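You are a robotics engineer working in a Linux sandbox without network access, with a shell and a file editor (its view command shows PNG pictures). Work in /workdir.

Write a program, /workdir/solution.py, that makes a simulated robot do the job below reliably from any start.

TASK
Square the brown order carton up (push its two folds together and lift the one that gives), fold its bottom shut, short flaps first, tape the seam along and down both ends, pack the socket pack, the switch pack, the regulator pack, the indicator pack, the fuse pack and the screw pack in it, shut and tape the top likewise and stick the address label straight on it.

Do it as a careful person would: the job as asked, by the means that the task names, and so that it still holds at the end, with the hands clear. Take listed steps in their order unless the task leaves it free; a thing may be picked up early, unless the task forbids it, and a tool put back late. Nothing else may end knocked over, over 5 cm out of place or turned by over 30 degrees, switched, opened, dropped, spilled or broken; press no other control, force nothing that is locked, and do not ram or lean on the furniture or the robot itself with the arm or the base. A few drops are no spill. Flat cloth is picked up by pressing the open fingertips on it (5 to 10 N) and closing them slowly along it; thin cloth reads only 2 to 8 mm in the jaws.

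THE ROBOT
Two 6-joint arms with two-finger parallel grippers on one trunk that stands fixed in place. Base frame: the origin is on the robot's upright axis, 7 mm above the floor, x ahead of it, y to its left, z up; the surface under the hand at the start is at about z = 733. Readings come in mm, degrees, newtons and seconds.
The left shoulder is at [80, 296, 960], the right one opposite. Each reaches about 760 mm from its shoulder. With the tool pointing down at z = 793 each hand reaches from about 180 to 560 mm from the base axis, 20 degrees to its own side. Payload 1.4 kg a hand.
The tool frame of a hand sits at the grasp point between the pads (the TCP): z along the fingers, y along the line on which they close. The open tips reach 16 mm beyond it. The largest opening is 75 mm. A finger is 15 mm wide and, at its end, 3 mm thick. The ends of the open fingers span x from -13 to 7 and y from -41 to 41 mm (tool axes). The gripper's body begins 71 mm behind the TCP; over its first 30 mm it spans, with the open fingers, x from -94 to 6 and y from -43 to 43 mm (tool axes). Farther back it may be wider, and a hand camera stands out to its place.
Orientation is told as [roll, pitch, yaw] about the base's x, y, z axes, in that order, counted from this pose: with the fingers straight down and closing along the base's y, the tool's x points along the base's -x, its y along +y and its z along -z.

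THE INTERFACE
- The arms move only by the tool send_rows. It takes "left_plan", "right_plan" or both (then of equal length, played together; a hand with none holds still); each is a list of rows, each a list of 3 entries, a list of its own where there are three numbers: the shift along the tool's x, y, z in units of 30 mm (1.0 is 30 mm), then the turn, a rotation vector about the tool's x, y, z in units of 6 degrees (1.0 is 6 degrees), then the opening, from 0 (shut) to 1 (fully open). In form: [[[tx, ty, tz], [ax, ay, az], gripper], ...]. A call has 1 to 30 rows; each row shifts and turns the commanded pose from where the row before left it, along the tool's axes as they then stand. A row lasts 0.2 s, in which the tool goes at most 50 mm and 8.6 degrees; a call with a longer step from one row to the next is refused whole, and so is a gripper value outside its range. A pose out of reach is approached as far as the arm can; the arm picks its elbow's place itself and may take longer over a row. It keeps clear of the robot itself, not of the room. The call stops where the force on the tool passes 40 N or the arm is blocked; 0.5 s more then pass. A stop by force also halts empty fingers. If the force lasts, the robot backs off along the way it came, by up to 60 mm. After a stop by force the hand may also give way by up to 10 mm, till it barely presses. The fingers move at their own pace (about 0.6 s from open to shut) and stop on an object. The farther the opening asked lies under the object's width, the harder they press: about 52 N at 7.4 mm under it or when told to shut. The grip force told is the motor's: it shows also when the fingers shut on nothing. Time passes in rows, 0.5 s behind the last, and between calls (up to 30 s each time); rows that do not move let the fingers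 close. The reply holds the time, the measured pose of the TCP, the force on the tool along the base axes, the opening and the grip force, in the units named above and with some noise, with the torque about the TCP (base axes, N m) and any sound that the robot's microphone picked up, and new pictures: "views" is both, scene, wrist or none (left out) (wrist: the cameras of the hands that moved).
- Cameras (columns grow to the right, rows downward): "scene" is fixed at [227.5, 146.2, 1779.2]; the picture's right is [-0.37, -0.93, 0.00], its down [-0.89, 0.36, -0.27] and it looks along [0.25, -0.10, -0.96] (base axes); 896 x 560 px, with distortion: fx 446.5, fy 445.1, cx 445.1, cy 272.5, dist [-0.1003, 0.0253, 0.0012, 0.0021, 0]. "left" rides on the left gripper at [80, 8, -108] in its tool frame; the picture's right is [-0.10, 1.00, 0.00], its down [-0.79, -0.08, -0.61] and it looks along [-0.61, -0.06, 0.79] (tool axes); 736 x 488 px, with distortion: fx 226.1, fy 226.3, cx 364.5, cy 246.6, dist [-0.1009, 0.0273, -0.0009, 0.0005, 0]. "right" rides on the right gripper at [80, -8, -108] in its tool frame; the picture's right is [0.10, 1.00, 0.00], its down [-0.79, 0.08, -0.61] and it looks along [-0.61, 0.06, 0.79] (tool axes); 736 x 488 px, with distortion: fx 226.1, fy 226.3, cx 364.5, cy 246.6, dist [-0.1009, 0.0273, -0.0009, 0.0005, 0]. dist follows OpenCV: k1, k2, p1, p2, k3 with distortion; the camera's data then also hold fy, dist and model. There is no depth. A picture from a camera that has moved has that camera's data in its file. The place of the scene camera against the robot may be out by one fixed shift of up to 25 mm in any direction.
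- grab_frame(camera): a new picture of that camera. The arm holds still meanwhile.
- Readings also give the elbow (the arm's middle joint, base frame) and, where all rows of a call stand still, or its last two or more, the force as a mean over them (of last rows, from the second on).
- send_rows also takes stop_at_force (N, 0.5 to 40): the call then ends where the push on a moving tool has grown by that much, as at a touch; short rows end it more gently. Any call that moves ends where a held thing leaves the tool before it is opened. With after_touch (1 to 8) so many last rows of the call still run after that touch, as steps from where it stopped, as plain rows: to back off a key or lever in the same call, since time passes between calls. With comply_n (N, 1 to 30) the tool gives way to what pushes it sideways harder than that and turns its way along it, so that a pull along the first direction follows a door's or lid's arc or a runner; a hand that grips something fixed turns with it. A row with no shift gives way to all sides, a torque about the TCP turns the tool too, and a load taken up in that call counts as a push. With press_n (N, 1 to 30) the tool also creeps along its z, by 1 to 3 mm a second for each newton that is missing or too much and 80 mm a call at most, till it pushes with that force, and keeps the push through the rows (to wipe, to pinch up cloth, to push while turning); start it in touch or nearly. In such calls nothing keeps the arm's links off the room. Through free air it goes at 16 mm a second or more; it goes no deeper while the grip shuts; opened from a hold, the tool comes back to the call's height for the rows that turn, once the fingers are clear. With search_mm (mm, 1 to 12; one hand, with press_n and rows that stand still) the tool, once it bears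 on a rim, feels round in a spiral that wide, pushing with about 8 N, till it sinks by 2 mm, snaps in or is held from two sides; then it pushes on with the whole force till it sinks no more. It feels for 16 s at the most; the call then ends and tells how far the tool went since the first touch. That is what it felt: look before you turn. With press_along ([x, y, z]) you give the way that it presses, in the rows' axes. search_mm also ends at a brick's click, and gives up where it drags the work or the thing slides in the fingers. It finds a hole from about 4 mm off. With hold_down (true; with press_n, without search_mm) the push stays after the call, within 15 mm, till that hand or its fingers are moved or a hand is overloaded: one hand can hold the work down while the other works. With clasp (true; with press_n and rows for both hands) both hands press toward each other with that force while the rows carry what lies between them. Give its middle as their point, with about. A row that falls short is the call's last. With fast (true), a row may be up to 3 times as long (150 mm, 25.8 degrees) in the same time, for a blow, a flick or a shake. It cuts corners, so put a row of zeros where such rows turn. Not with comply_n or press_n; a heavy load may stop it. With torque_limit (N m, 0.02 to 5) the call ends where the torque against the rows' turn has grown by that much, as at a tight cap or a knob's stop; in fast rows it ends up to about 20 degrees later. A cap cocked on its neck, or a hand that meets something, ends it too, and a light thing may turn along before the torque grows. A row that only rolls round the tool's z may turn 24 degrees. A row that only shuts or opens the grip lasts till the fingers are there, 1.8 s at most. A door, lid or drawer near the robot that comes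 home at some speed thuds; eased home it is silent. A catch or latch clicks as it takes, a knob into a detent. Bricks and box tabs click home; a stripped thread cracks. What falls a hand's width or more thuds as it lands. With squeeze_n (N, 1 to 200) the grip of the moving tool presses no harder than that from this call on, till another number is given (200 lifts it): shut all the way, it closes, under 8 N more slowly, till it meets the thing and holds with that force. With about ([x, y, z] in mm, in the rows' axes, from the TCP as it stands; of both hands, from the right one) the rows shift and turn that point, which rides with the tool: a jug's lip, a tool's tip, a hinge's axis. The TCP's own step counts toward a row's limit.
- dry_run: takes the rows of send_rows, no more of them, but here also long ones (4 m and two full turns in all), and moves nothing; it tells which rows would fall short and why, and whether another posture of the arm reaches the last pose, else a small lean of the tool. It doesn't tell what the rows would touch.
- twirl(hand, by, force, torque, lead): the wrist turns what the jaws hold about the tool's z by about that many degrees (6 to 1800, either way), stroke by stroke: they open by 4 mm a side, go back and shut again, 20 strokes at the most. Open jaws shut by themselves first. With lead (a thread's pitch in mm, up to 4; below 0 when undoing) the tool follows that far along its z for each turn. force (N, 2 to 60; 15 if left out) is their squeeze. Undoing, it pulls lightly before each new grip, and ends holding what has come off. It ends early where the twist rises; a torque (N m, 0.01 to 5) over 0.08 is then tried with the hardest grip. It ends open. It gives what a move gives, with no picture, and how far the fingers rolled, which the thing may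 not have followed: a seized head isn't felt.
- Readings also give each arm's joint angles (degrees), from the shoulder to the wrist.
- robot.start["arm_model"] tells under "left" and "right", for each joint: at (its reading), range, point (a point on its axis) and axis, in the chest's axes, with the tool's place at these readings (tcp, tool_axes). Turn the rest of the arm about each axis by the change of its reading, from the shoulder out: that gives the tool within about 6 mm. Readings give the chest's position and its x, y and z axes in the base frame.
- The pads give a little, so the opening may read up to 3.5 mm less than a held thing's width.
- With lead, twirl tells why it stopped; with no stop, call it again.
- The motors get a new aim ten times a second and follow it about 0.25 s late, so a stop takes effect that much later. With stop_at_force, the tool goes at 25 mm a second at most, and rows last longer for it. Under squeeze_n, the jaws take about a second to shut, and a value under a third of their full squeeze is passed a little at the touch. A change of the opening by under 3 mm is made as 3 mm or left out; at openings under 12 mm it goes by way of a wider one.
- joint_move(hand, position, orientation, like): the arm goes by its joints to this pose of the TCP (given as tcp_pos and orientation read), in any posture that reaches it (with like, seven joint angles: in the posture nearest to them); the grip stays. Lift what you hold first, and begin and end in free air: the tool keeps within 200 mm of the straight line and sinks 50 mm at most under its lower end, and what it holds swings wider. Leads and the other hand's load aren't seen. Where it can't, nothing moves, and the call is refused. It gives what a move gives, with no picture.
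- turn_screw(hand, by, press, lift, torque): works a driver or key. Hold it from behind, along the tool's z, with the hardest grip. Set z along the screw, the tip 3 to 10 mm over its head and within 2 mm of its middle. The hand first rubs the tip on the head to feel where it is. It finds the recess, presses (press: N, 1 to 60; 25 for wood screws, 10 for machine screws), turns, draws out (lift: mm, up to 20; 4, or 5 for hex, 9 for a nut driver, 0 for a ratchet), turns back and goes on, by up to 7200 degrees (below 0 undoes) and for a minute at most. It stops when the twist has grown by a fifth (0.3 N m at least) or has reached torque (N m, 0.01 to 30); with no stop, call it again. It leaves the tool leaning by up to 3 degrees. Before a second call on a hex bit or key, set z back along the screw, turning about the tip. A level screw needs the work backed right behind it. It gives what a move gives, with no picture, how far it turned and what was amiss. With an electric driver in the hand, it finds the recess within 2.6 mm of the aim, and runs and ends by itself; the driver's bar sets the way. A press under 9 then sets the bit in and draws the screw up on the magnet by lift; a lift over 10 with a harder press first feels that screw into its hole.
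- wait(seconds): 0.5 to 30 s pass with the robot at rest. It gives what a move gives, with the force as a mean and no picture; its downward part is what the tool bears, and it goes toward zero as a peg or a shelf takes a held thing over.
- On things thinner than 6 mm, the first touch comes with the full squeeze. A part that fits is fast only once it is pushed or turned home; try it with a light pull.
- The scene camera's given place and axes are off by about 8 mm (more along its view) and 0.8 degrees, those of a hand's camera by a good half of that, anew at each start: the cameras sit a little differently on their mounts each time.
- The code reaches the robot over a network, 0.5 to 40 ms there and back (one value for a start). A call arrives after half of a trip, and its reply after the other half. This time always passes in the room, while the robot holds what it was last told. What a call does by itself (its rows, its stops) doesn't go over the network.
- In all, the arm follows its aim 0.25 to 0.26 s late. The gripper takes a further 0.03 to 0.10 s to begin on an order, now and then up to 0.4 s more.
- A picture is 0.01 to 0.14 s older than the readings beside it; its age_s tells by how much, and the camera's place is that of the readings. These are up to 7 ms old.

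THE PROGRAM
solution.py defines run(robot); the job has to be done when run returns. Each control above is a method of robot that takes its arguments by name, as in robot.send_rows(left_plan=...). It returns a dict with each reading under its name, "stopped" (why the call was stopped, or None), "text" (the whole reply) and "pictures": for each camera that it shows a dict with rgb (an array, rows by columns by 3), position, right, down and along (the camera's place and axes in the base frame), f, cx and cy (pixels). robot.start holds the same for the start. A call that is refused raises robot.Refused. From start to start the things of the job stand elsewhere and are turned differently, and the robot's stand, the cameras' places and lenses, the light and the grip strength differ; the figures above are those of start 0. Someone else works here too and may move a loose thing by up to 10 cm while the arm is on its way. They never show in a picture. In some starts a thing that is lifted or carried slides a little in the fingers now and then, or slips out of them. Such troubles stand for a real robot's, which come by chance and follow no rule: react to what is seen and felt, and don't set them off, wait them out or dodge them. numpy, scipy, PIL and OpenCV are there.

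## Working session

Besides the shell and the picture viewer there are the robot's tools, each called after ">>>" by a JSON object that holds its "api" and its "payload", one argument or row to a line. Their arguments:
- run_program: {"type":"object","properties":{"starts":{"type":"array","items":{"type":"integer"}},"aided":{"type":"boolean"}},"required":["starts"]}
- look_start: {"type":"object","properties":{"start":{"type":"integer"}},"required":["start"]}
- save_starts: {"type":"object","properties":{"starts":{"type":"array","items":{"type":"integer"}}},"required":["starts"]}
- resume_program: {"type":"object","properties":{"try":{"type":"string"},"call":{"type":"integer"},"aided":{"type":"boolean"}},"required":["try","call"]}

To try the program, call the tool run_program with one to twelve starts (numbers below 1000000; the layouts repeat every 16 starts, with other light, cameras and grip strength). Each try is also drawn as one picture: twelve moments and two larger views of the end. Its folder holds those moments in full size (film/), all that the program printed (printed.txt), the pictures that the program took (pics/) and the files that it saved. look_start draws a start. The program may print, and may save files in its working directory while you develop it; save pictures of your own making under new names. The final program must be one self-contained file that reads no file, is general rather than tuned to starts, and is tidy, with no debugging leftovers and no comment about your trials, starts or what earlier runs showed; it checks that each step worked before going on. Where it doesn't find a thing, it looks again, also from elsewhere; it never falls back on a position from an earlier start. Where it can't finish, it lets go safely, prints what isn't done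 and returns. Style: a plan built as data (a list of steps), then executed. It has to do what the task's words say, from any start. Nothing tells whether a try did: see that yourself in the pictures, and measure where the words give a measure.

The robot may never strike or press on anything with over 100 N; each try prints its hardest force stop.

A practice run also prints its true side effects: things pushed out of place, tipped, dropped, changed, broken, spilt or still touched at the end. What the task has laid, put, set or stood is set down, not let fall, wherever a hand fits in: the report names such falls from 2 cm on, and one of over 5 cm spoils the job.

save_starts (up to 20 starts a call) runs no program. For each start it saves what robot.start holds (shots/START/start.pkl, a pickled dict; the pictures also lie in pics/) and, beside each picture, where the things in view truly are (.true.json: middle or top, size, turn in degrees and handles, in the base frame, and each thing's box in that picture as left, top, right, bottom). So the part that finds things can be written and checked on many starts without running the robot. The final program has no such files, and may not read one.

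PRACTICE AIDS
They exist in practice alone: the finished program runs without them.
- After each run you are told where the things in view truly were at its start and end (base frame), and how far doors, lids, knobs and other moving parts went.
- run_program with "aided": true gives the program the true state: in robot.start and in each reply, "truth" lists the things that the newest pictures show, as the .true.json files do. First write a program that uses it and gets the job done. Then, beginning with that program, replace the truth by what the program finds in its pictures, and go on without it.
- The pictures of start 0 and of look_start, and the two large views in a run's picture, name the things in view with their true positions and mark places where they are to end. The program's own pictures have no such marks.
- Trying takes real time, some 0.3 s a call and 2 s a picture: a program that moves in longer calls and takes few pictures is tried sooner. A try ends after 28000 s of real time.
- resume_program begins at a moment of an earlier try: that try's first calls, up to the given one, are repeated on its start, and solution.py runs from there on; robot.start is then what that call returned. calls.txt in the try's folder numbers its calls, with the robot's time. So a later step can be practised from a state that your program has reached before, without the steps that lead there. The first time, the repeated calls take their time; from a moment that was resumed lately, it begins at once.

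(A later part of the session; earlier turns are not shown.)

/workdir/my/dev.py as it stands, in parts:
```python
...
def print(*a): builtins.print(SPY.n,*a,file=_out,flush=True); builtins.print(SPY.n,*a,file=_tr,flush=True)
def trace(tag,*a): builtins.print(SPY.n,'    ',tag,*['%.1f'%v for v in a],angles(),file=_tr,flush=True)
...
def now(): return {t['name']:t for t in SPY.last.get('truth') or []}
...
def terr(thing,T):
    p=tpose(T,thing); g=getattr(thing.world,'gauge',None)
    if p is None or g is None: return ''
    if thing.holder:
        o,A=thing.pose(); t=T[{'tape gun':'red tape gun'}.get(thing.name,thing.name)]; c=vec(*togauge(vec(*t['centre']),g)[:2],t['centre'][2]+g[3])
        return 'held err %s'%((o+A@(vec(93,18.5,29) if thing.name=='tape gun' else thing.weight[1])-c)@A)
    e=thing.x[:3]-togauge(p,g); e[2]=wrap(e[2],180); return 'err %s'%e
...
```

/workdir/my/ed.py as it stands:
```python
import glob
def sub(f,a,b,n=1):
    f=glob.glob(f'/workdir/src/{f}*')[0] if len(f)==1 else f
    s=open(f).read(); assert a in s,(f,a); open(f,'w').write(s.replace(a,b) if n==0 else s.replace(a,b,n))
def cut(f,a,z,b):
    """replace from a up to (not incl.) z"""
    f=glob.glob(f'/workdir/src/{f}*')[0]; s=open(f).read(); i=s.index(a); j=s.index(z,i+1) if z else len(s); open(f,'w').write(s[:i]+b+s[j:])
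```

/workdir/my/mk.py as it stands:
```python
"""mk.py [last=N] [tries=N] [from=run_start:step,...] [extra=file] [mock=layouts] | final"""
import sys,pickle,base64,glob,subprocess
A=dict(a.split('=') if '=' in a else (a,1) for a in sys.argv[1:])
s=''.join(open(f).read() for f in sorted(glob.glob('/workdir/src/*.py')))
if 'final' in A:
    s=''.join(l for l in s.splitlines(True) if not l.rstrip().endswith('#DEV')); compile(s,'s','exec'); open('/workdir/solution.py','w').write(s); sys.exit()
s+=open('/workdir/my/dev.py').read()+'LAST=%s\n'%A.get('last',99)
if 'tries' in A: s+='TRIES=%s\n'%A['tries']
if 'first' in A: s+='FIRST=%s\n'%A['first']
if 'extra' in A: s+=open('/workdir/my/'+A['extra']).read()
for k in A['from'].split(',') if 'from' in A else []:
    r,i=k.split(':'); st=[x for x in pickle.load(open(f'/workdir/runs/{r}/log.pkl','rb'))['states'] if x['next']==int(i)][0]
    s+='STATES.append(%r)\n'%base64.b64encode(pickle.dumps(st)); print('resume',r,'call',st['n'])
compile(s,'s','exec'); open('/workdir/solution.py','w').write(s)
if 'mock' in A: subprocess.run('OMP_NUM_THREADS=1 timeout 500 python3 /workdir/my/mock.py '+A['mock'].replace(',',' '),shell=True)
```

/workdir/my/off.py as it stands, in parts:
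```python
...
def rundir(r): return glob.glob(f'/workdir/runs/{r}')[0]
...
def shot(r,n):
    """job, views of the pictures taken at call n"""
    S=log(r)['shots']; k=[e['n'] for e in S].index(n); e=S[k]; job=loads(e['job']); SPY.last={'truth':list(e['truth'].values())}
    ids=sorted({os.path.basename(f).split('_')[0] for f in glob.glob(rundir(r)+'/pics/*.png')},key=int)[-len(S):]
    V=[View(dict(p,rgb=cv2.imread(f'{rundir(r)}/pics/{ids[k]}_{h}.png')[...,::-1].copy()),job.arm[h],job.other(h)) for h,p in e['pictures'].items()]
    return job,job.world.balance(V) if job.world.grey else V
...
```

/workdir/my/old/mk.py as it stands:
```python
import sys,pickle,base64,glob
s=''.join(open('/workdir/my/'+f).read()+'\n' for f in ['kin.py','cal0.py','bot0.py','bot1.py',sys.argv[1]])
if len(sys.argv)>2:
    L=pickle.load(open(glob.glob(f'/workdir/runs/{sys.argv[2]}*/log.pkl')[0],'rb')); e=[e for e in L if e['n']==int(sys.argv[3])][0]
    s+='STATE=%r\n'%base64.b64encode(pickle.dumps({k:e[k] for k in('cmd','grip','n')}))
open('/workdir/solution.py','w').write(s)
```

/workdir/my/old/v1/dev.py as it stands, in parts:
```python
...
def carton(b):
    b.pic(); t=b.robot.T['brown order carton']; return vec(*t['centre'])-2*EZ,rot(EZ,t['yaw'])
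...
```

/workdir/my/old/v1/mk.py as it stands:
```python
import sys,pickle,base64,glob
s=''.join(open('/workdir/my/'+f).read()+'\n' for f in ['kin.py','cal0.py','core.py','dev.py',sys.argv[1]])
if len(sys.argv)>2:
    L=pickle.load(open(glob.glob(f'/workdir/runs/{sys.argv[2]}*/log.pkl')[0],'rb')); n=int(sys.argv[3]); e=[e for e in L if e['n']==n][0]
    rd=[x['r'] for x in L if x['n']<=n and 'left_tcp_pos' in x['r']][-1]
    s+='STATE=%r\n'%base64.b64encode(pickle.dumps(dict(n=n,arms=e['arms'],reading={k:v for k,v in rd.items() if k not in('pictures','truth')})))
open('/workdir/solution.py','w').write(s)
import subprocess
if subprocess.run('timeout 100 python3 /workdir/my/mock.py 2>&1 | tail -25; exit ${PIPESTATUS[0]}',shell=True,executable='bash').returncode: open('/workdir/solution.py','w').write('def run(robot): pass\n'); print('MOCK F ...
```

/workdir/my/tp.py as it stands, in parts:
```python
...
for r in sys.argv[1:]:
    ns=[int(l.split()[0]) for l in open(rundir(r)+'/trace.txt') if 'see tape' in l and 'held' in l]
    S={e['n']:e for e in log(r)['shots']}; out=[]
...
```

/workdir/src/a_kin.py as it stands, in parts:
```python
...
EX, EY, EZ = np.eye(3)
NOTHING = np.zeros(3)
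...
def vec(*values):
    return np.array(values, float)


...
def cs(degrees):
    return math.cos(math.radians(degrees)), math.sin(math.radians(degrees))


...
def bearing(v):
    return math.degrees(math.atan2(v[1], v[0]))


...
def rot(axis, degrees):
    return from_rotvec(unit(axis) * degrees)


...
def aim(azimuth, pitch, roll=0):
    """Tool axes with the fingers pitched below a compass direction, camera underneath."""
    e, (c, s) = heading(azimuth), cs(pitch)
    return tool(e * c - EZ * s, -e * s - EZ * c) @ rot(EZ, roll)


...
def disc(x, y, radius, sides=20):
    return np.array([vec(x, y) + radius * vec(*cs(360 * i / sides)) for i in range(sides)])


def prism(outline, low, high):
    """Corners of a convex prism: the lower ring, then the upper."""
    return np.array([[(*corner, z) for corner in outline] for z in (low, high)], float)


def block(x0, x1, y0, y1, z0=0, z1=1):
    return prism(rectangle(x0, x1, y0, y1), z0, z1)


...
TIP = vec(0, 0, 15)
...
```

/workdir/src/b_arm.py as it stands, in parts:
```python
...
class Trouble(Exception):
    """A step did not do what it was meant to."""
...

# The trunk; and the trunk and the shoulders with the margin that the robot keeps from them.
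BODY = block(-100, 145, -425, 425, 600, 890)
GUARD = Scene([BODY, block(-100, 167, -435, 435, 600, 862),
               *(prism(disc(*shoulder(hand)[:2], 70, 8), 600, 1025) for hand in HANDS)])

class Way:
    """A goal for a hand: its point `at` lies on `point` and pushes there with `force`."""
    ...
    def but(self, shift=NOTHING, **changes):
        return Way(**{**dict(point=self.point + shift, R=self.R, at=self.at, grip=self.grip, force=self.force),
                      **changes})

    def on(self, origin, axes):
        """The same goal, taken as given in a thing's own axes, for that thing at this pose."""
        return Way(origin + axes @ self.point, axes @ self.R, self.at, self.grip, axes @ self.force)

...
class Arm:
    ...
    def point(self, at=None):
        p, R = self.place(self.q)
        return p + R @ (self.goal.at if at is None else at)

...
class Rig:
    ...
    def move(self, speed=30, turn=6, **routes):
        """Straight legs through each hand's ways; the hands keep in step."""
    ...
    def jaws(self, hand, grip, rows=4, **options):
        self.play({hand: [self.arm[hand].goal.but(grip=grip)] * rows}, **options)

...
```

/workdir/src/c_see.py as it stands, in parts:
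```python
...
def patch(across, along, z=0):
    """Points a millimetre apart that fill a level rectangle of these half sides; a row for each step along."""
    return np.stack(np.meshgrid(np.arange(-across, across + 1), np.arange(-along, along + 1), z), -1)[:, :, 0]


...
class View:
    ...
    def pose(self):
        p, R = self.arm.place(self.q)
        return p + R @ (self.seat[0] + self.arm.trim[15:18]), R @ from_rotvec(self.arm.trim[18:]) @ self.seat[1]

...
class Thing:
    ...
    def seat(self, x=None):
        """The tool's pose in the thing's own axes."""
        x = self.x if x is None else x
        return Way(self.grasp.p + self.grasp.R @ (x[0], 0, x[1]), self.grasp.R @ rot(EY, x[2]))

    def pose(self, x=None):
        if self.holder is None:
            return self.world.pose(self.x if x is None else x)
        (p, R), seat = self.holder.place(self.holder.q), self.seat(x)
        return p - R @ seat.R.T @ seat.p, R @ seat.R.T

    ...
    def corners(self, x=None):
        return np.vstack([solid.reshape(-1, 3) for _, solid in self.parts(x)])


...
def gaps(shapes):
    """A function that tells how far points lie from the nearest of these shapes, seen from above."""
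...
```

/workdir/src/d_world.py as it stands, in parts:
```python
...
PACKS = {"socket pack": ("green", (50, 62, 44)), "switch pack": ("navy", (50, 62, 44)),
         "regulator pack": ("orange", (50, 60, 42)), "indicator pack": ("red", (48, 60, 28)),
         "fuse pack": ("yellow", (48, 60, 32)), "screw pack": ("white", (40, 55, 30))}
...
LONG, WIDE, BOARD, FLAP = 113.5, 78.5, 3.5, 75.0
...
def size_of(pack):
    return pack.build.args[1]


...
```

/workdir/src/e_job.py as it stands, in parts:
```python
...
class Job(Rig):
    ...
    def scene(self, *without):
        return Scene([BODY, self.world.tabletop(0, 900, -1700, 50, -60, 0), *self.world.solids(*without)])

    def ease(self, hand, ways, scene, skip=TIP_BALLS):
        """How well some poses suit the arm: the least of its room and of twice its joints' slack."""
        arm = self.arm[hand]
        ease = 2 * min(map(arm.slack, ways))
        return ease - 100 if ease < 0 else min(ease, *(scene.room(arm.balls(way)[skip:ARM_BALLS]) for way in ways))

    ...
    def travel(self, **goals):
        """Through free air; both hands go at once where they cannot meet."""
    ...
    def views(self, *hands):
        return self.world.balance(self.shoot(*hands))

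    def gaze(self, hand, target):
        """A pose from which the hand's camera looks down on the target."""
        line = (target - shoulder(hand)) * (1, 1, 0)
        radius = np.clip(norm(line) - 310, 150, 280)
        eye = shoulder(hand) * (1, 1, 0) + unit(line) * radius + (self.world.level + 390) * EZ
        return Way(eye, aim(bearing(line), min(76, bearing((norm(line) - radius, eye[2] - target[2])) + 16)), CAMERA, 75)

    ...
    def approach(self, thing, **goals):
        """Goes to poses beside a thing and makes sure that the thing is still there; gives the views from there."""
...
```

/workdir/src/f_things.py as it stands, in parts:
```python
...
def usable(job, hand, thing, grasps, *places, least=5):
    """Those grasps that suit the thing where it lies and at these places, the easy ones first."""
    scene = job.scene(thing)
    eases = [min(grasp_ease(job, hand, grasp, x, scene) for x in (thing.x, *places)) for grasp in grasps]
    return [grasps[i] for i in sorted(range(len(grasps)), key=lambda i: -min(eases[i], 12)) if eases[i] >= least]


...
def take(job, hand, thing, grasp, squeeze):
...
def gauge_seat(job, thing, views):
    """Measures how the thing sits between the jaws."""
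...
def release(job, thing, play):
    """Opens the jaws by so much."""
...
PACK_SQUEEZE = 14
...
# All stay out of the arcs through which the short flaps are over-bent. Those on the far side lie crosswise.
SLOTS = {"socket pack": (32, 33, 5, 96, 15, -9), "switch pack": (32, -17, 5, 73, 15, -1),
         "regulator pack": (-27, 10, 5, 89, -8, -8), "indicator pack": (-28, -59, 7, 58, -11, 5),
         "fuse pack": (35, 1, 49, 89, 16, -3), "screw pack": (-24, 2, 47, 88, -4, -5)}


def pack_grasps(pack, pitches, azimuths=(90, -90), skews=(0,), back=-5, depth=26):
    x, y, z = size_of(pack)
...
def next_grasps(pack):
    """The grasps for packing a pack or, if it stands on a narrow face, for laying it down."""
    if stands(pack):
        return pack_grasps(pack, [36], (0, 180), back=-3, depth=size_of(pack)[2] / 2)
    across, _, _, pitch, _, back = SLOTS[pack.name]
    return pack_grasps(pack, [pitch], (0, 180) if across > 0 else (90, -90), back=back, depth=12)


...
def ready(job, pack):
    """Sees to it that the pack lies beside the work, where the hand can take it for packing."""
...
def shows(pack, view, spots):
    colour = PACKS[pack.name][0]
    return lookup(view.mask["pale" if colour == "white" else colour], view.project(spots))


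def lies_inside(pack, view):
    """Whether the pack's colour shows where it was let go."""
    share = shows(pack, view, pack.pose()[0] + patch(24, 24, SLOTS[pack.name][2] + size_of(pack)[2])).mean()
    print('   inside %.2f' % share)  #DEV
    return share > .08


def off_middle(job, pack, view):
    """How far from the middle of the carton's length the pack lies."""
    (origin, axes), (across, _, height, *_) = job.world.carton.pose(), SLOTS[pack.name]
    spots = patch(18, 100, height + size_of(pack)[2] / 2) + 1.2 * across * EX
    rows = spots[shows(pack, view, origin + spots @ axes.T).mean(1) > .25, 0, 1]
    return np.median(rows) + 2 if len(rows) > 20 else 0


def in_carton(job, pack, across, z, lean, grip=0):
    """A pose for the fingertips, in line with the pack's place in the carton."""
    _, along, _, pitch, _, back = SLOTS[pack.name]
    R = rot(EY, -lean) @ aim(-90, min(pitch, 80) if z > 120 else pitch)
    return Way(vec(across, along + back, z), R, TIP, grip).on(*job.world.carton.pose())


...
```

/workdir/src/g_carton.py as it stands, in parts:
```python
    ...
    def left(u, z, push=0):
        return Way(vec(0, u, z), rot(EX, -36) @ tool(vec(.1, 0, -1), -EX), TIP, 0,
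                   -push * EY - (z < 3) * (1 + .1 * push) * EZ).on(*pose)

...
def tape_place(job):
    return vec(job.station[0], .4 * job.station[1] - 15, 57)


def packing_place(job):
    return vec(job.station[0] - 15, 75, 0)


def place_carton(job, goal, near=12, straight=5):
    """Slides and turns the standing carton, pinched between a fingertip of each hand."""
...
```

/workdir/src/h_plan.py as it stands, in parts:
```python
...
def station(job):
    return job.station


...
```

```bash
cd /workdir && ls runs/086_start65/film; python3 -c "
import cv2,glob
f=sorted(glob.glob('runs/086_start65/film/*'))
i=cv2.imread('runs/086_start65/film.png'); print(i.shape); cv2.imwrite('my/m.png',cv2.resize(i,None,fx=1400/i.shape[1],fy=1400/i.shape[1],interpolation=cv2.INTER_AREA))"
```

```text
00_0s.png
01_49s.png
02_119s.png
03_195s.png
04_302s.png
05_490s.png
06_677s.png
07_936s.png
08_1153s.png
09_1422s.png
10_1662s.png
11_2017s.png
(1000, 1280, 3)
```

View /workdir/my/m.png

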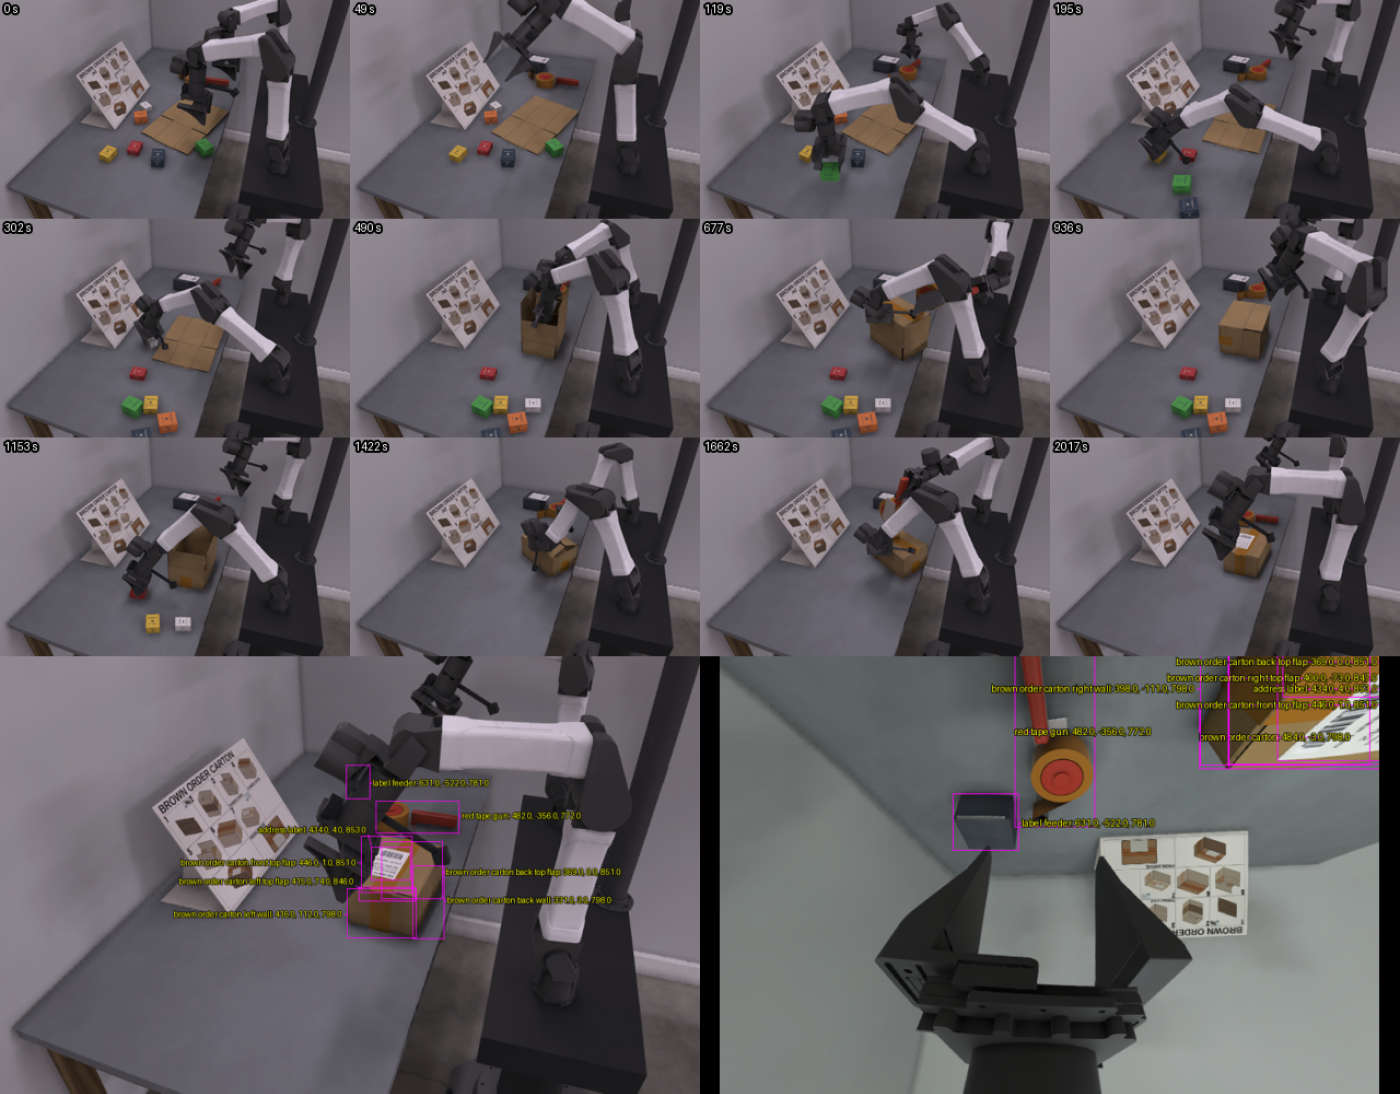

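```bash
cd /workdir/my && cat > in2.py <<'E'
from off import *
def best(job,pack,view):
    origin, axes = job.world.carton.pose()
    m=shows(pack, view, origin + patch(66, 100, SLOTS[pack.name][2] + size_of(pack)[2]) @ axes.T)
    return cv2.blur(m,(41,41),borderType=cv2.BORDER_CONSTANT).max()
P={};N={}
for r in sys.argv[1:]:
    ns=[int(l.split()[0]) for l in open(rundir(r)+'/trace.txt') if '   inside' in l]; out=[]
    for n in ns:
        job,V=shot(r,n); W=job.world; p=W.things[3]
        P.setdefault(p.name,[]).append((round(best(job,p,V[0]),2).item(),r[-2:]))
        for q in W.things[4:5]: N.setdefault(q.name,[]).append((round(best(job,q,V[0]),2).item(),r[-2:]))
for k in P: print(k,['%.2f/%s'%v for v in sorted(P[k])[:4]],'| absent',['%.2f/%s'%v for v in sorted(N.get(k,[]))[-4:]])
E
python3 in2.py $(ls ../runs | grep '^08[356]')
```

```text
socket pack ['1.00/22', '1.00/26', '1.00/29', '1.00/30'] | absent []
switch pack ['0.77/67', '0.79/49', '0.79/52', '0.80/29'] | absent ['0.00/69', '0.00/71', '0.00/72', '0.00/75']
regulator pack ['0.98/46', '0.98/51', '0.98/54', '0.98/57'] | absent ['0.25/71', '0.27/55', '0.53/52', '0.56/75']
indicator pack ['0.79/30', '0.81/22', '0.82/29', '0.97/50'] | absent ['0.00/72', '0.00/75', '0.01/41', '0.01/53']
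fuse pack ['0.96/68', '0.98/29', '0.98/45', '0.98/58'] | absent ['0.02/67', '0.03/47', '0.06/22', '0.13/42']
screw pack ['0.96/48', '0.96/49', '0.96/64', '0.96/64'] | absent ['0.73/67', '0.83/69', '0.97/68', '1.00/75']
```

```bash
cd /workdir/my && cat > /tmp/e.py <<'E'
import sys; sys.path.insert(0,'/workdir/my')
from ed import *
sub('b','''# The trunk; and the trunk and the shoulders with''','''# The trunk; and the trunk, the mast and the shoulders with''')
sub('b','''block(-100, 167, -435, 435, 600, 862),
''','''block(-100, 167, -435, 435, 600, 862), prism(disc(-38, 0, 35, 8), 600, 1800),
''')
sub('g','''    return vec(job.station[0], .4 * job.station[1] - 15, 57)''','''    """Turned so that the right hand can follow the seam, and so far out that its wrist passes the mast."""
    return vec(max(job.station[0], 430 + 5 * job.right.trim[3]), .4 * job.station[1] - 15, 57)''')
sub('f','(32, 33, 5, 96, 15, -9), "switch pack": (32, -17, 5, 73, 15, -1)','(32, 31, 5, 96, 15, -9), "switch pack": (32, -19, 5, 77, 15, -2)')
cut('f','def lies_inside','def off_middle','''def lies_inside(job, pack, view):
    """Whether a good patch of the pack's colour shows in the carton."""
    origin, axes = job.world.carton.pose()
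    chart = shows(pack, view, origin + patch(66, 100, SLOTS[pack.name][2] + size_of(pack)[2]) @ axes.T)
    share = cv2.blur(chart, (41, 41), borderType=cv2.BORDER_CONSTANT).max()
    print('   inside %.2f' % share)  #DEV
    return share > .3


''')
cut('f','def in_carton',None,'''def in_carton(job, across, along, z, lean, grip=0):
    """A pose for the fingertips that keeps the gripper's body and camera between the short flaps."""
    pitch = min(bearing((HAND_MIDDLE[0] - along, 110)), 80 if z > 120 else 102)
    return Way(vec(across, along, z), rot(EY, -lean) @ aim(-90, pitch), TIP, grip).on(*job.world.carton.pose())


def lower_in(job, pack):
    """Takes the pack and sets it down in the carton; if the hand catches on a flap, it tries a little aside."""
    carton = job.world.carton
    across, along, height, pitch, lean, _ = SLOTS[pack.name]
    place_carton(job, packing_place(job), 30, 10)
    ready(job, pack)
    grasp = usable(job, "left", pack, next_grasps(pack))[0]
    take(job, "left", pack, grasp, PACK_SQUEEZE)

    def way(up, aside=0, share=1.0, shy=along < 0 < across):
        tilt = 14 + share * (lean - 14)
        origin = vec(18 + share * (across - 18), along - 15 * shy, height + grasp.grip / 2 * abs(cs(tilt)[1]) + up)
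        held = pack.seat().but(grip=0).on(NOTHING, rot(EZ, 90 - bearing(grasp.R[:, 0])))
        body = held.p - HAND_MIDDLE[1] * held.R[:, 2]
        swing = bearing((body[2], origin[1] + body[1] - HAND_MIDDLE[0] - aside)) if share else min(0, 80 - pitch)
        return held.on(origin, rot(EY, -tilt) @ rot(EX, swing)).on(*carton.pose())

    gauge_seat(job, pack, job.approach(carton, left=way(205 - height, share=0),
                                       right=job.gaze("right", carton.pose()[0] - 150 * EY)))
    job.move(12, left=way(190 - height, share=0))
    for aside in (0, 7, -7):
        job.move(12, left=[way(115 - height, aside, .55), way(60 - height / 4, aside), way(9, aside)])
        print('   near', aside, (job.left.point() - job.left.goal.point) @ carton.pose()[1], round(job.ease('left', [job.left.goal], job.scene())), job.left.q_goal, 'pitch', round(bearing((-job.left.goal.R[:, 2] @ carton.pose()[1][:, 1], 1 - .0))))  #DEV
        if job.left.point()[2] - job.left.goal.point[2] < 10 or aside < 0:
            break
        job.move(12, left=way(60 - height / 4, aside))
    job.move(8, left=[way(4, aside, shy=False), way(-1, aside, shy=False).but(force=-1.5 * EZ)])
    print('   down', (job.left.point() - job.left.goal.point) @ carton.pose()[1], terr(pack, now()))  #DEV
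    release(job, pack, 5)
    job.move(12, left=way(60 - height / 4, aside).but(grip=None))


def nudge(job, pack):
    """Pushes a pack against the far wall, which leaves room for the fingers beside it."""
    (_, length, height), (_, along, floor, *_, back) = PACKS[pack.name][1], SLOTS[pack.name]
    end, push = WIDE - BOARD - length - 6, .8 * job.world.carton.pose()[1][:, 0]
    job.jaws("left", 0)
    job.move(8, left=[in_carton(job, across, along + back, floor + height + up, lean).but(force=pushing * push)
                      for across, up, lean, pushing in
                      ((-20, 16, 2, 0), (-20, -14, 2, 0), (end, -14, 5, 1), (end - 5, -10, 5, 0), (end, 25, 7, 0))])


def centre(job, pack, off):
    """Pushes a pack of the upper layer back to the middle of the carton's length, out of the short flaps' way."""
    size, (across, _, floor, _, lean, _) = PACKS[pack.name][1], SLOTS[pack.name]
    end, clear = size[across < 0] / 2 + 4, abs(off) + 13
    job.jaws("left", 0)
    job.move(8, left=[in_carton(job, .9 * across, np.sign(off) * (end + away), floor + size[2] + up, lean / 2)
                      for away, up in ((0, 35), (clear, 12), (clear, -14), (0, -14), (8, -10), (8, 35))])


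def stow(job, name):
    world = job.world
    pack = next(pack for pack in world.packs if pack.name == name)
    across, along, floor, *_, back = SLOTS[name]

    def way_out():
        return [in_carton(job, 8, along + back, 150, 9, 40), in_carton(job, 18, along + back, 225, 14, 40)]

    if gaps([world.carton.corners()])(pack.pose()[0]) > 0:
        lower_in(job, pack)
    else:
        job.travel(left=way_out()[1])
        job.move(16, left=way_out()[0])
    if across > 0:
        nudge(job, pack)
    for pushes in range(3):
        job.move(16, left=way_out())
        view, = job.views("left")
        if not lies_inside(job, pack, view):
            raise Trouble(f"the {name} is not in the carton")
        off = off_middle(job, pack, view)
        print('   off', off)  #DEV
        if floor < 40 or pushes == 2 or not 7 < abs(off) < 45:
            break
        job.move(16, left=way_out()[0])
        centre(job, pack, off)
    world.things.remove(pack)
''')
sub('f','''(-24, 2, 47, 88, -4, -5)}
''','''(-24, 2, 47, 88, -4, -5)}
# The hand just fits the carton's length: where along it the hand's middle has to be, and how far behind the TCP that is.
HAND_MIDDLE = 5, 100
''')
sub('f','round(bearing((-job.left.goal.R[:, 2] @ carton.pose()[1][:, 1], 1 - .0)))','round(math.degrees(math.acos(-job.left.goal.R[:, 2] @ carton.pose()[1][:, 1])))')
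E
python3 /tmp/e.py && python3 mk.py tries=4 mock=1 && grep "   near" /tmp/mock1/out.txt
```

```text
--- layout 1
1   park [522 -398 228]
1   high r 129
4   draw regulator pack [668 73 -62]
4   draw screw pack [683 -22 55]
15   !near r4-carton -15 r7-carton -14 r9-carton -14
15   !near l9-carton -2 l7-carton -1
15   !limit left [46 32 -67 131 104 -44] [328 118 1242]
15   !limit left [46 32 -67 131 104 -44] [328 118 1242]
15   !near l20-carton -12 l12-carton -1 l10-carton 0
15   !limit left [45 33 -61 129 104 -45] [333 119 1220]
16   !near l9-carton -2 l5-carton -2 l7-carton 1
16   !limit left [53 36 -94 125 103 -38] [330 35 1235]
16   !limit left [53 36 -94 125 103 -38] [330 35 1235]
16   !near l10-carton 0 l12-carton 1
16   !limit left [52 37 -87 123 101 -39] [335 36 1213]
17   !near l20-carton -7
18   !near l20-carton -8
18   !near l8-carton -1
18   !limit left [35 52 -13 60 35 -18] [449 -128 1158]
18   !limit left [34 52 -8 64 37 -22] [446 -134 1140]
19   !limit left [50 31 -105 130 104 -41] [323 82 1276]
19   !limit left [50 31 -105 130 104 -41] [323 82 1276]
19   !limit left [49 33 -98 128 103 -42] [328 83 1254]
20   !limit left [25 41 7 80 30 -34] [412 -18 1212]
20   !limit left [26 38 15 82 33 -38] [412 -27 1192]
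23   !route right -3 (0, 3, 13, 1) [32, 67] [202 -195 1135]
27   high r 129
end == end t1365 real 26
308    near 0 [-0 0 -0] 9 [39 44 86 45 105 -51] pitch 98
328    near 0 [-0 0 -0] 8 [36 35 100 23 82 -55] pitch 71
348    near 0 [-0 0 -0] 3 [36 49 74 63 83 -55] pitch 89
364    near 0 [-0 0 -0] 2 [31 44 89 40 57 -53] pitch 59
380    near 0 [-0 0 -0] 6 [38 37 89 41 96 -54] pitch 87
412    near 0 [-0 0 -0] 6 [37 43 79 61 84 -54] pitch 86
```

```bash
cd /workdir/my && cat > /tmp/e.py <<'E'
import sys; sys.path.insert(0,'/workdir/my')
from ed import *
sub('f','''        job.move(12, left=[way(115 - height, aside, .55), way(60 - height / 4, aside), way(9, aside)])
''','''        above = way(60 - height / 4, aside)
        job.move(12, left=[way(115 - height, aside, .55), above, way(9, aside)])
''')
sub('f','job.move(12, left=way(60 - height / 4, aside))','job.move(12, left=above)')
sub('f','way(60 - height / 4, aside).but(grip=None)','above.but(grip=None)')
E
python3 /tmp/e.py && python3 mk.py tries=4 mock=1,4,7 | grep -v "high r\|draw\|park"
```

```text
--- layout 1
15   !near r4-carton -15 r7-carton -14 r9-carton -14
15   !near l20-carton -12
17   !near l20-carton -7
18   !near l20-carton -8
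23   !route right -3 (0, 3, 13, 1) [32, 67] [202 -195 1135]
end == end t1285 real 26
--- layout 4
4   high l 273
9   !route right -2 (0, 3, 10, 1) [16, 66] [192 -198 1143]
15   !near r4-carton -10
15   !near l20-carton -12
17   !near l20-carton -7
18   !near l20-carton -8
23   !route right -3 (0, 3, 13, 1) [32, 67] [192 -198 1143]
25   !near l5-carton -2
end == end t1205 real 26
--- layout 7
9   !ease 5 [(array([498, 114, 896]), 40), (array([305, 2, 896]), 28)]
9   !route left 4 (0, 8, 1) [66, 5] [498 114 896]
12   !ease 5 [(array([438, 129, 896]), 40), (array([317, -58, 896]), 28)]
15   !near r6-carton -14
15   !near l20-carton -12
17   !near l20-carton -7
18   !near l20-carton -8
23   !ease 5 [(array([498, 114, 824]), 40), (array([305, 2, 824]), 28)]
23   !route left 2 (0, 9, 1) [63, 5] [498 114 824]
23   !route right -4 (0, 3, 4, 1) [28, 67] [193 -195 1126]
25   !near l5-carton -2
26   !ease 5 [(array([438, 129, 824]), 40), (array([317, -58, 824]), 28)]
end == end t1221 real 27
```

```bash
cd /workdir/my && python3 - <<'E'
from ed import *
sub('f','80 if z > 120 else 102)','np.interp(z, (40, 60, 120, 150), (95, 101, 101, 80)))')
E
cat > x6.py <<'E'

def before(job,i):
    if i==19:
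        k=int(job.world.feeder.x[0]*10)
        for n,s in (("fuse pack",k%3-1),("screw pack",k//3%3-1)):
            v=list(SLOTS[n]); v[1]+=12*s; SLOTS[n]=tuple(v); print('   offset',n,12*s)
E
python3 mk.py tries=4 extra=x6.py mock=1,9 | grep -v "high r\|draw\|park"
```

```text
--- layout 1
15   !near r4-carton -15 r7-carton -14 r9-carton -14
15   !near l20-carton -1
17   !near l20-carton -7
18   !near l20-carton -8
23   !route right -3 (0, 3, 13, 1) [32, 67] [202 -195 1135]
end == end t1287 real 25
--- layout 9
9   !route right -4 (0, 3, 11, 1) [26, 66] [182 -203 1126]
15   !near r4-carton -15 r7-carton -14 r9-carton -14
15   !near l20-carton -1
17   !near l20-carton -7
18   !near l20-carton -8
23   !route right -5 (0, 3, 12, 1) [32, 67] [182 -203 1126]
end == end t1263 real 28
```

>>> {"api": "run_program", "payload": {
  "starts": [61,63,65,67,75,76,77,78,80,82,86,89],
  "aided": true
}}

```text
start 61: the program ran to its end; ended at 1319 s after 544 calls; force stops 0; side effects: none; picture: runs/087_start61/film.png
truly, at the start (base frame, mm): brown order carton middle [488.0, 120.0, 746.0], turned -68.0 degrees; socket pack middle [436.0, 344.0, 766.0], turned -138.0 degrees; brown order carton inside top [445.0, 102.0, 823.0], turned -68.0 degrees; switch pack middle [364.0, 438.0, 766.0], turned -46.0 degrees; regulator pack middle [443.0, 534.0, 765.0], turned 169.0 degrees; indicator pack middle [466.0, 441.0, 758.0], turned -59.0 degrees; fuse pack middle [709.0, 97.0, 760.0], turned 106.0 degrees; screw pack middle [559.0, 454.0, 759.0], turned 176.0 degrees; address label middle [536.0, -347.0, 819.0], turned -81.0 degrees; brown order carton front bottom flap middle [404.0, 86.0, 746.0], turned to 0.0 degrees (shut 90.0, open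 0.0); brown order carton left bottom flap middle [394.0, 120.0, 752.0], turned to 0.0 degrees (shut 90.0, open 0.0); brown order carton back bottom flap middle [459.0, -53.0, 755.0], turned to 0.0 degrees (shut 90.0, open 0.0); brown order carton left wall middle [475.0, 152.0, 752.0], turned to 2.0 degrees (shut 90.0, open 0.0); brown order carton back wall middle [544.0, -20.0, 755.0], turned to 178.0 degrees (shut 90.0, open 0.0); brown order carton left top flap middle [557.0, 185.0, 752.0], turned to 0.0 degrees (shut 90.0, open 0.0); brown order carton front top flap middle [573.0, 154.0, 746.0], turned to 0.0 degrees (shut 90.0, open 0.0)
truly, at the end (base frame, mm): brown order carton middle [486.0, 10.0, 799.0], turned -97.0 degrees; address label middle [434.0, 15.0, 854.0], turned -6.0 degrees; label feeder middle [561.0, -343.0, 782.0], turned -81.0 degrees; brown order carton left top flap middle [419.0, 89.0, 848.0], turned to 90.0 degrees (shut 90.0, open 0.0); brown order carton left wall middle [422.0, 127.0, 799.0], turned to 87.4 degrees (shut 90.0, open 0.0); brown order carton right top flap middle [399.0, -57.0, 846.0], turned to 92.9 degrees (shut 90.0, open 0.0); brown order carton right wall middle [396.0, -95.0, 799.0], turned to 87.4 degrees (shut 90.0, open 0.0); red tape gun middle [553.0, -185.0, 773.0], turned 3.0 degrees; brown order carton back top flap middle [370.0, 17.0, 852.0], turned to 90.2 degrees (shut 90.0, open 0.0); brown order carton front top flap middle [448.0, 15.0, 852.0], turned to 90.3 degrees (shut 90.0, open 0.0); brown order carton back wall middle [332.0, 21.0, 799.0], turned to 92.6 degrees (shut 90.0, open 0.0)
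truly, parts that move: brown order carton front bottom flap turns from 90 (shut) to 0 (open) degrees: 0 at the start, 0 to 90.4 on the way, 90 at the end; brown order carton left bottom flap turns from 90 (shut) to 0 (open) degrees: 0 at the start, 0 to 151.3 on the way, 89.7 at the end; brown order carton back bottom flap turns from 90 (shut) to 0 (open) degrees: 0 at the start, 0 to 90.4 on the way, 90 at the end; brown order carton left wall turns from 90 (shut) to 0 (open) degrees: 2 at the start, 2 to 135 on the way, 87.4 at the end; brown order carton back wall turns from 90 (shut) to 0 (open) degrees: 178 at the start, 45 to 178 on the way, 92.6 at the end; brown order carton left top flap turns from 90 (shut) to 0 (open) degrees: 0 at the start, -1.5 to 147.1 on the way, 90 at the end; brown order carton front top flap turns from 90 (shut) to 0 (open) degrees: 0 at the start, 0 to 90.4 on the way, 90.3 at the end; brown order carton right bottom flap turns from 90 (shut) to 0 (open) degrees: -0 at the start, -0 to 150.4 on the way, 89.7 at the end

start 63: the program ran to its end; ended at 1450 s after 624 calls; force stops 0; side effects: none; picture: runs/087_start63/film.png
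truly, at the start (base frame, mm): brown order carton middle [382.0, 189.0, 744.0], turned -46.0 degrees; socket pack middle [372.0, 440.0, 764.0], turned -16.0 degrees; brown order carton inside top [348.0, 156.0, 821.0], turned -46.0 degrees; switch pack middle [262.0, 466.0, 764.0], turned 74.0 degrees; regulator pack middle [414.0, 578.0, 763.0], turned -13.0 degrees; indicator pack middle [479.0, 477.0, 756.0], turned 143.0 degrees; fuse pack middle [529.0, 336.0, 758.0], turned 17.0 degrees; screw pack middle [584.0, 464.0, 757.0], turned 50.0 degrees; address label middle [469.0, -323.0, 817.0], turned -95.0 degrees; brown order carton front bottom flap middle [317.0, 125.0, 744.0], turned to 0.0 degrees (shut 90.0, open 0.0); brown order carton left bottom flap middle [295.0, 153.0, 750.0], turned to 0.0 degrees (shut 90.0, open 0.0); brown order carton back bottom flap middle [421.0, 18.0, 753.0], turned to 0.0 degrees (shut 90.0, open 0.0); brown order carton left wall middle [357.0, 214.0, 750.0], turned to 2.0 degrees (shut 90.0, open 0.0); brown order carton back wall middle [487.0, 82.0, 753.0], turned to 178.0 degrees (shut 90.0, open 0.0); brown order carton left top flap middle [420.0, 275.0, 750.0], turned to 0.0 degrees (shut 90.0, open 0.0); red tape gun middle [531.0, -103.0, 771.0], turned 17.0 degrees
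truly, at the end (base frame, mm): brown order carton middle [496.0, 115.0, 797.0], turned -98.0 degrees; address label middle [448.0, 124.0, 852.0], turned -8.0 degrees; brown order carton left top flap middle [431.0, 195.0, 846.0], turned to 90.9 degrees (shut 90.0, open 0.0); brown order carton left wall middle [435.0, 233.0, 797.0], turned to 87.4 degrees (shut 90.0, open 0.0); label feeder middle [495.0, -325.0, 780.0], turned -95.0 degrees; brown order carton back top flap middle [381.0, 125.0, 850.0], turned to 90.2 degrees (shut 90.0, open 0.0); brown order carton front top flap middle [458.0, 121.0, 850.0], turned to 90.3 degrees (shut 90.0, open 0.0); brown order carton back wall middle [343.0, 130.0, 797.0], turned to 92.6 degrees (shut 90.0, open 0.0); brown order carton right top flap middle [408.0, 50.0, 846.0], turned to 90.8 degrees (shut 90.0, open 0.0); red tape gun middle [534.0, -98.0, 771.0], turned 17.0 degrees; brown order carton right wall middle [405.0, 12.0, 797.0], turned to 87.4 degrees (shut 90.0, open 0.0)
truly, parts that move: brown order carton front bottom flap turns from 90 (shut) to 0 (open) degrees: 0 at the start, 0 to 90.4 on the way, 90 at the end; brown order carton left bottom flap turns from 90 (shut) to 0 (open) degrees: 0 at the start, 0 to 154 on the way, 89.7 at the end; brown order carton back bottom flap turns from 90 (shut) to 0 (open) degrees: 0 at the start, 0 to 90.4 on the way, 90 at the end; brown order carton left wall turns from 90 (shut) to 0 (open) degrees: 2 at the start, 2 to 135 on the way, 87.4 at the end; brown order carton back wall turns from 90 (shut) to 0 (open) degrees: 178 at the start, 45 to 178 on the way, 92.6 at the end; brown order carton left top flap turns from 90 (shut) to 0 (open) degrees: 0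 at the start, -1.5 to 150 on the way, 90.9 at the end; brown order carton front top flap turns from 90 (shut) to 0 (open) degrees: 0 at the start, 0 to 90.4 on the way, 90.3 at the end; brown order carton back top flap turns from 90 (shut) to 0 (open) degrees: 0 at the start, 0 to 90.4 on the way, 90.2 at the end

start 65: the program ran to its end; ended at 1588 s after 658 calls; force stops 1, the hardest at 58 N; side effects: none; picture: runs/087_start65/film.png
truly, at the start (base frame, mm): brown order carton middle [482.0, 87.0, 745.0], turned -107.0 degrees; socket pack middle [334.0, 183.0, 765.0], turned -130.0 degrees; brown order carton inside top [437.0, 101.0, 822.0], turned -107.0 degrees; switch pack middle [494.0, 296.0, 765.0], turned -165.0 degrees; regulator pack middle [672.0, 69.0, 764.0], turned 118.0 degrees; indicator pack middle [610.0, 266.0, 757.0], turned -176.0 degrees; fuse pack middle [698.0, 334.0, 759.0], turned 173.0 degrees; screw pack middle [688.0, -26.0, 758.0], turned -125.0 degrees; address label middle [605.0, -518.0, 818.0], turned -98.0 degrees; brown order carton left bottom flap middle [408.0, 146.0, 751.0], turned to 0.0 degrees (shut 90.0, open 0.0); brown order carton front bottom flap middle [394.0, 114.0, 745.0], turned to 0.0 degrees (shut 90.0, open 0.0); brown order carton back bottom flap middle [350.0, -29.0, 754.0], turned to 0.0 degrees (shut 90.0, open 0.0); brown order carton left wall middle [492.0, 121.0, 751.0], turned to 2.0 degrees (shut 90.0, open 0.0); brown order carton back wall middle [438.0, -56.0, 754.0], turned to 178.0 degrees (shut 90.0, open 0.0); brown order carton left top flap middle [576.0, 95.0, 751.0], turned to 0.0 degrees (shut 90.0, open 0.0); brown order carton back top flap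 middle [525.0, -83.0, 754.0], turned to 0.0 degrees (shut 90.0, open 0.0)
truly, at the end (base frame, mm): brown order carton middle [488.0, -5.0, 798.0], turned -94.0 degrees; address label middle [435.0, 1.0, 853.0], turned -4.0 degrees; red tape gun middle [479.0, -355.0, 772.0], turned 1.0 degrees; brown order carton right top flap middle [404.0, -76.0, 846.0], turned to 91.6 degrees (shut 90.0, open 0.0); brown order carton right wall middle [403.0, -114.0, 798.0], turned to 87.4 degrees (shut 90.0, open 0.0); brown order carton left top flap middle [417.0, 71.0, 847.0], turned to 90.4 degrees (shut 90.0, open 0.0); brown order carton left wall middle [418.0, 109.0, 798.0], turned to 87.4 degrees (shut 90.0, open 0.0); label feeder middle [631.0, -522.0, 781.0], turned -98.0 degrees; brown order carton back top flap middle [372.0, -3.0, 851.0], turned to 90.2 degrees (shut 90.0, open 0.0); brown order carton front top flap middle [449.0, -2.0, 851.0], turned to 90.3 degrees (shut 90.0, open 0.0); brown order carton back wall middle [334.0, 0.0, 798.0], turned to 92.6 degrees (shut 90.0, open 0.0)
truly, parts that move: brown order carton left bottom flap turns from 90 (shut) to 0 (open) degrees: 0 at the start, 0 to 154.9 on the way, 89.7 at the end; brown order carton front bottom flap turns from 90 (shut) to 0 (open) degrees: 0 at the start, 0 to 90.4 on the way, 90 at the end; brown order carton back bottom flap turns from 90 (shut) to 0 (open) degrees: 0 at the start, 0 to 90.4 on the way, 90 at the end; brown order carton left wall turns from 90 (shut) to 0 (open) degrees: 2 at the start, 2 to 135 on the way, 87.4 at the end; brown order carton back wall turns from 90 (shut) to 0 (open) degrees: 178 at the start, 45 to 178 on the way, 92.6 at the end; brown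 order carton left top flap turns from 90 (shut) to 0 (open) degrees: 0 at the start, -0.6 to 149.4 on the way, 90.4 at the end; brown order carton back top flap turns from 90 (shut) to 0 (open) degrees: 0 at the start, 0 to 90.4 on the way, 90.2 at the end; brown order carton front top flap turns from 90 (shut) to 0 (open) degrees: 0 at the start, 0 to 90.3 on the way, 90.3 at the end

start 67: the program ran to its end; ended at 1413 s after 586 calls; force stops 0; side effects: none; picture: runs/087_start67/film.png
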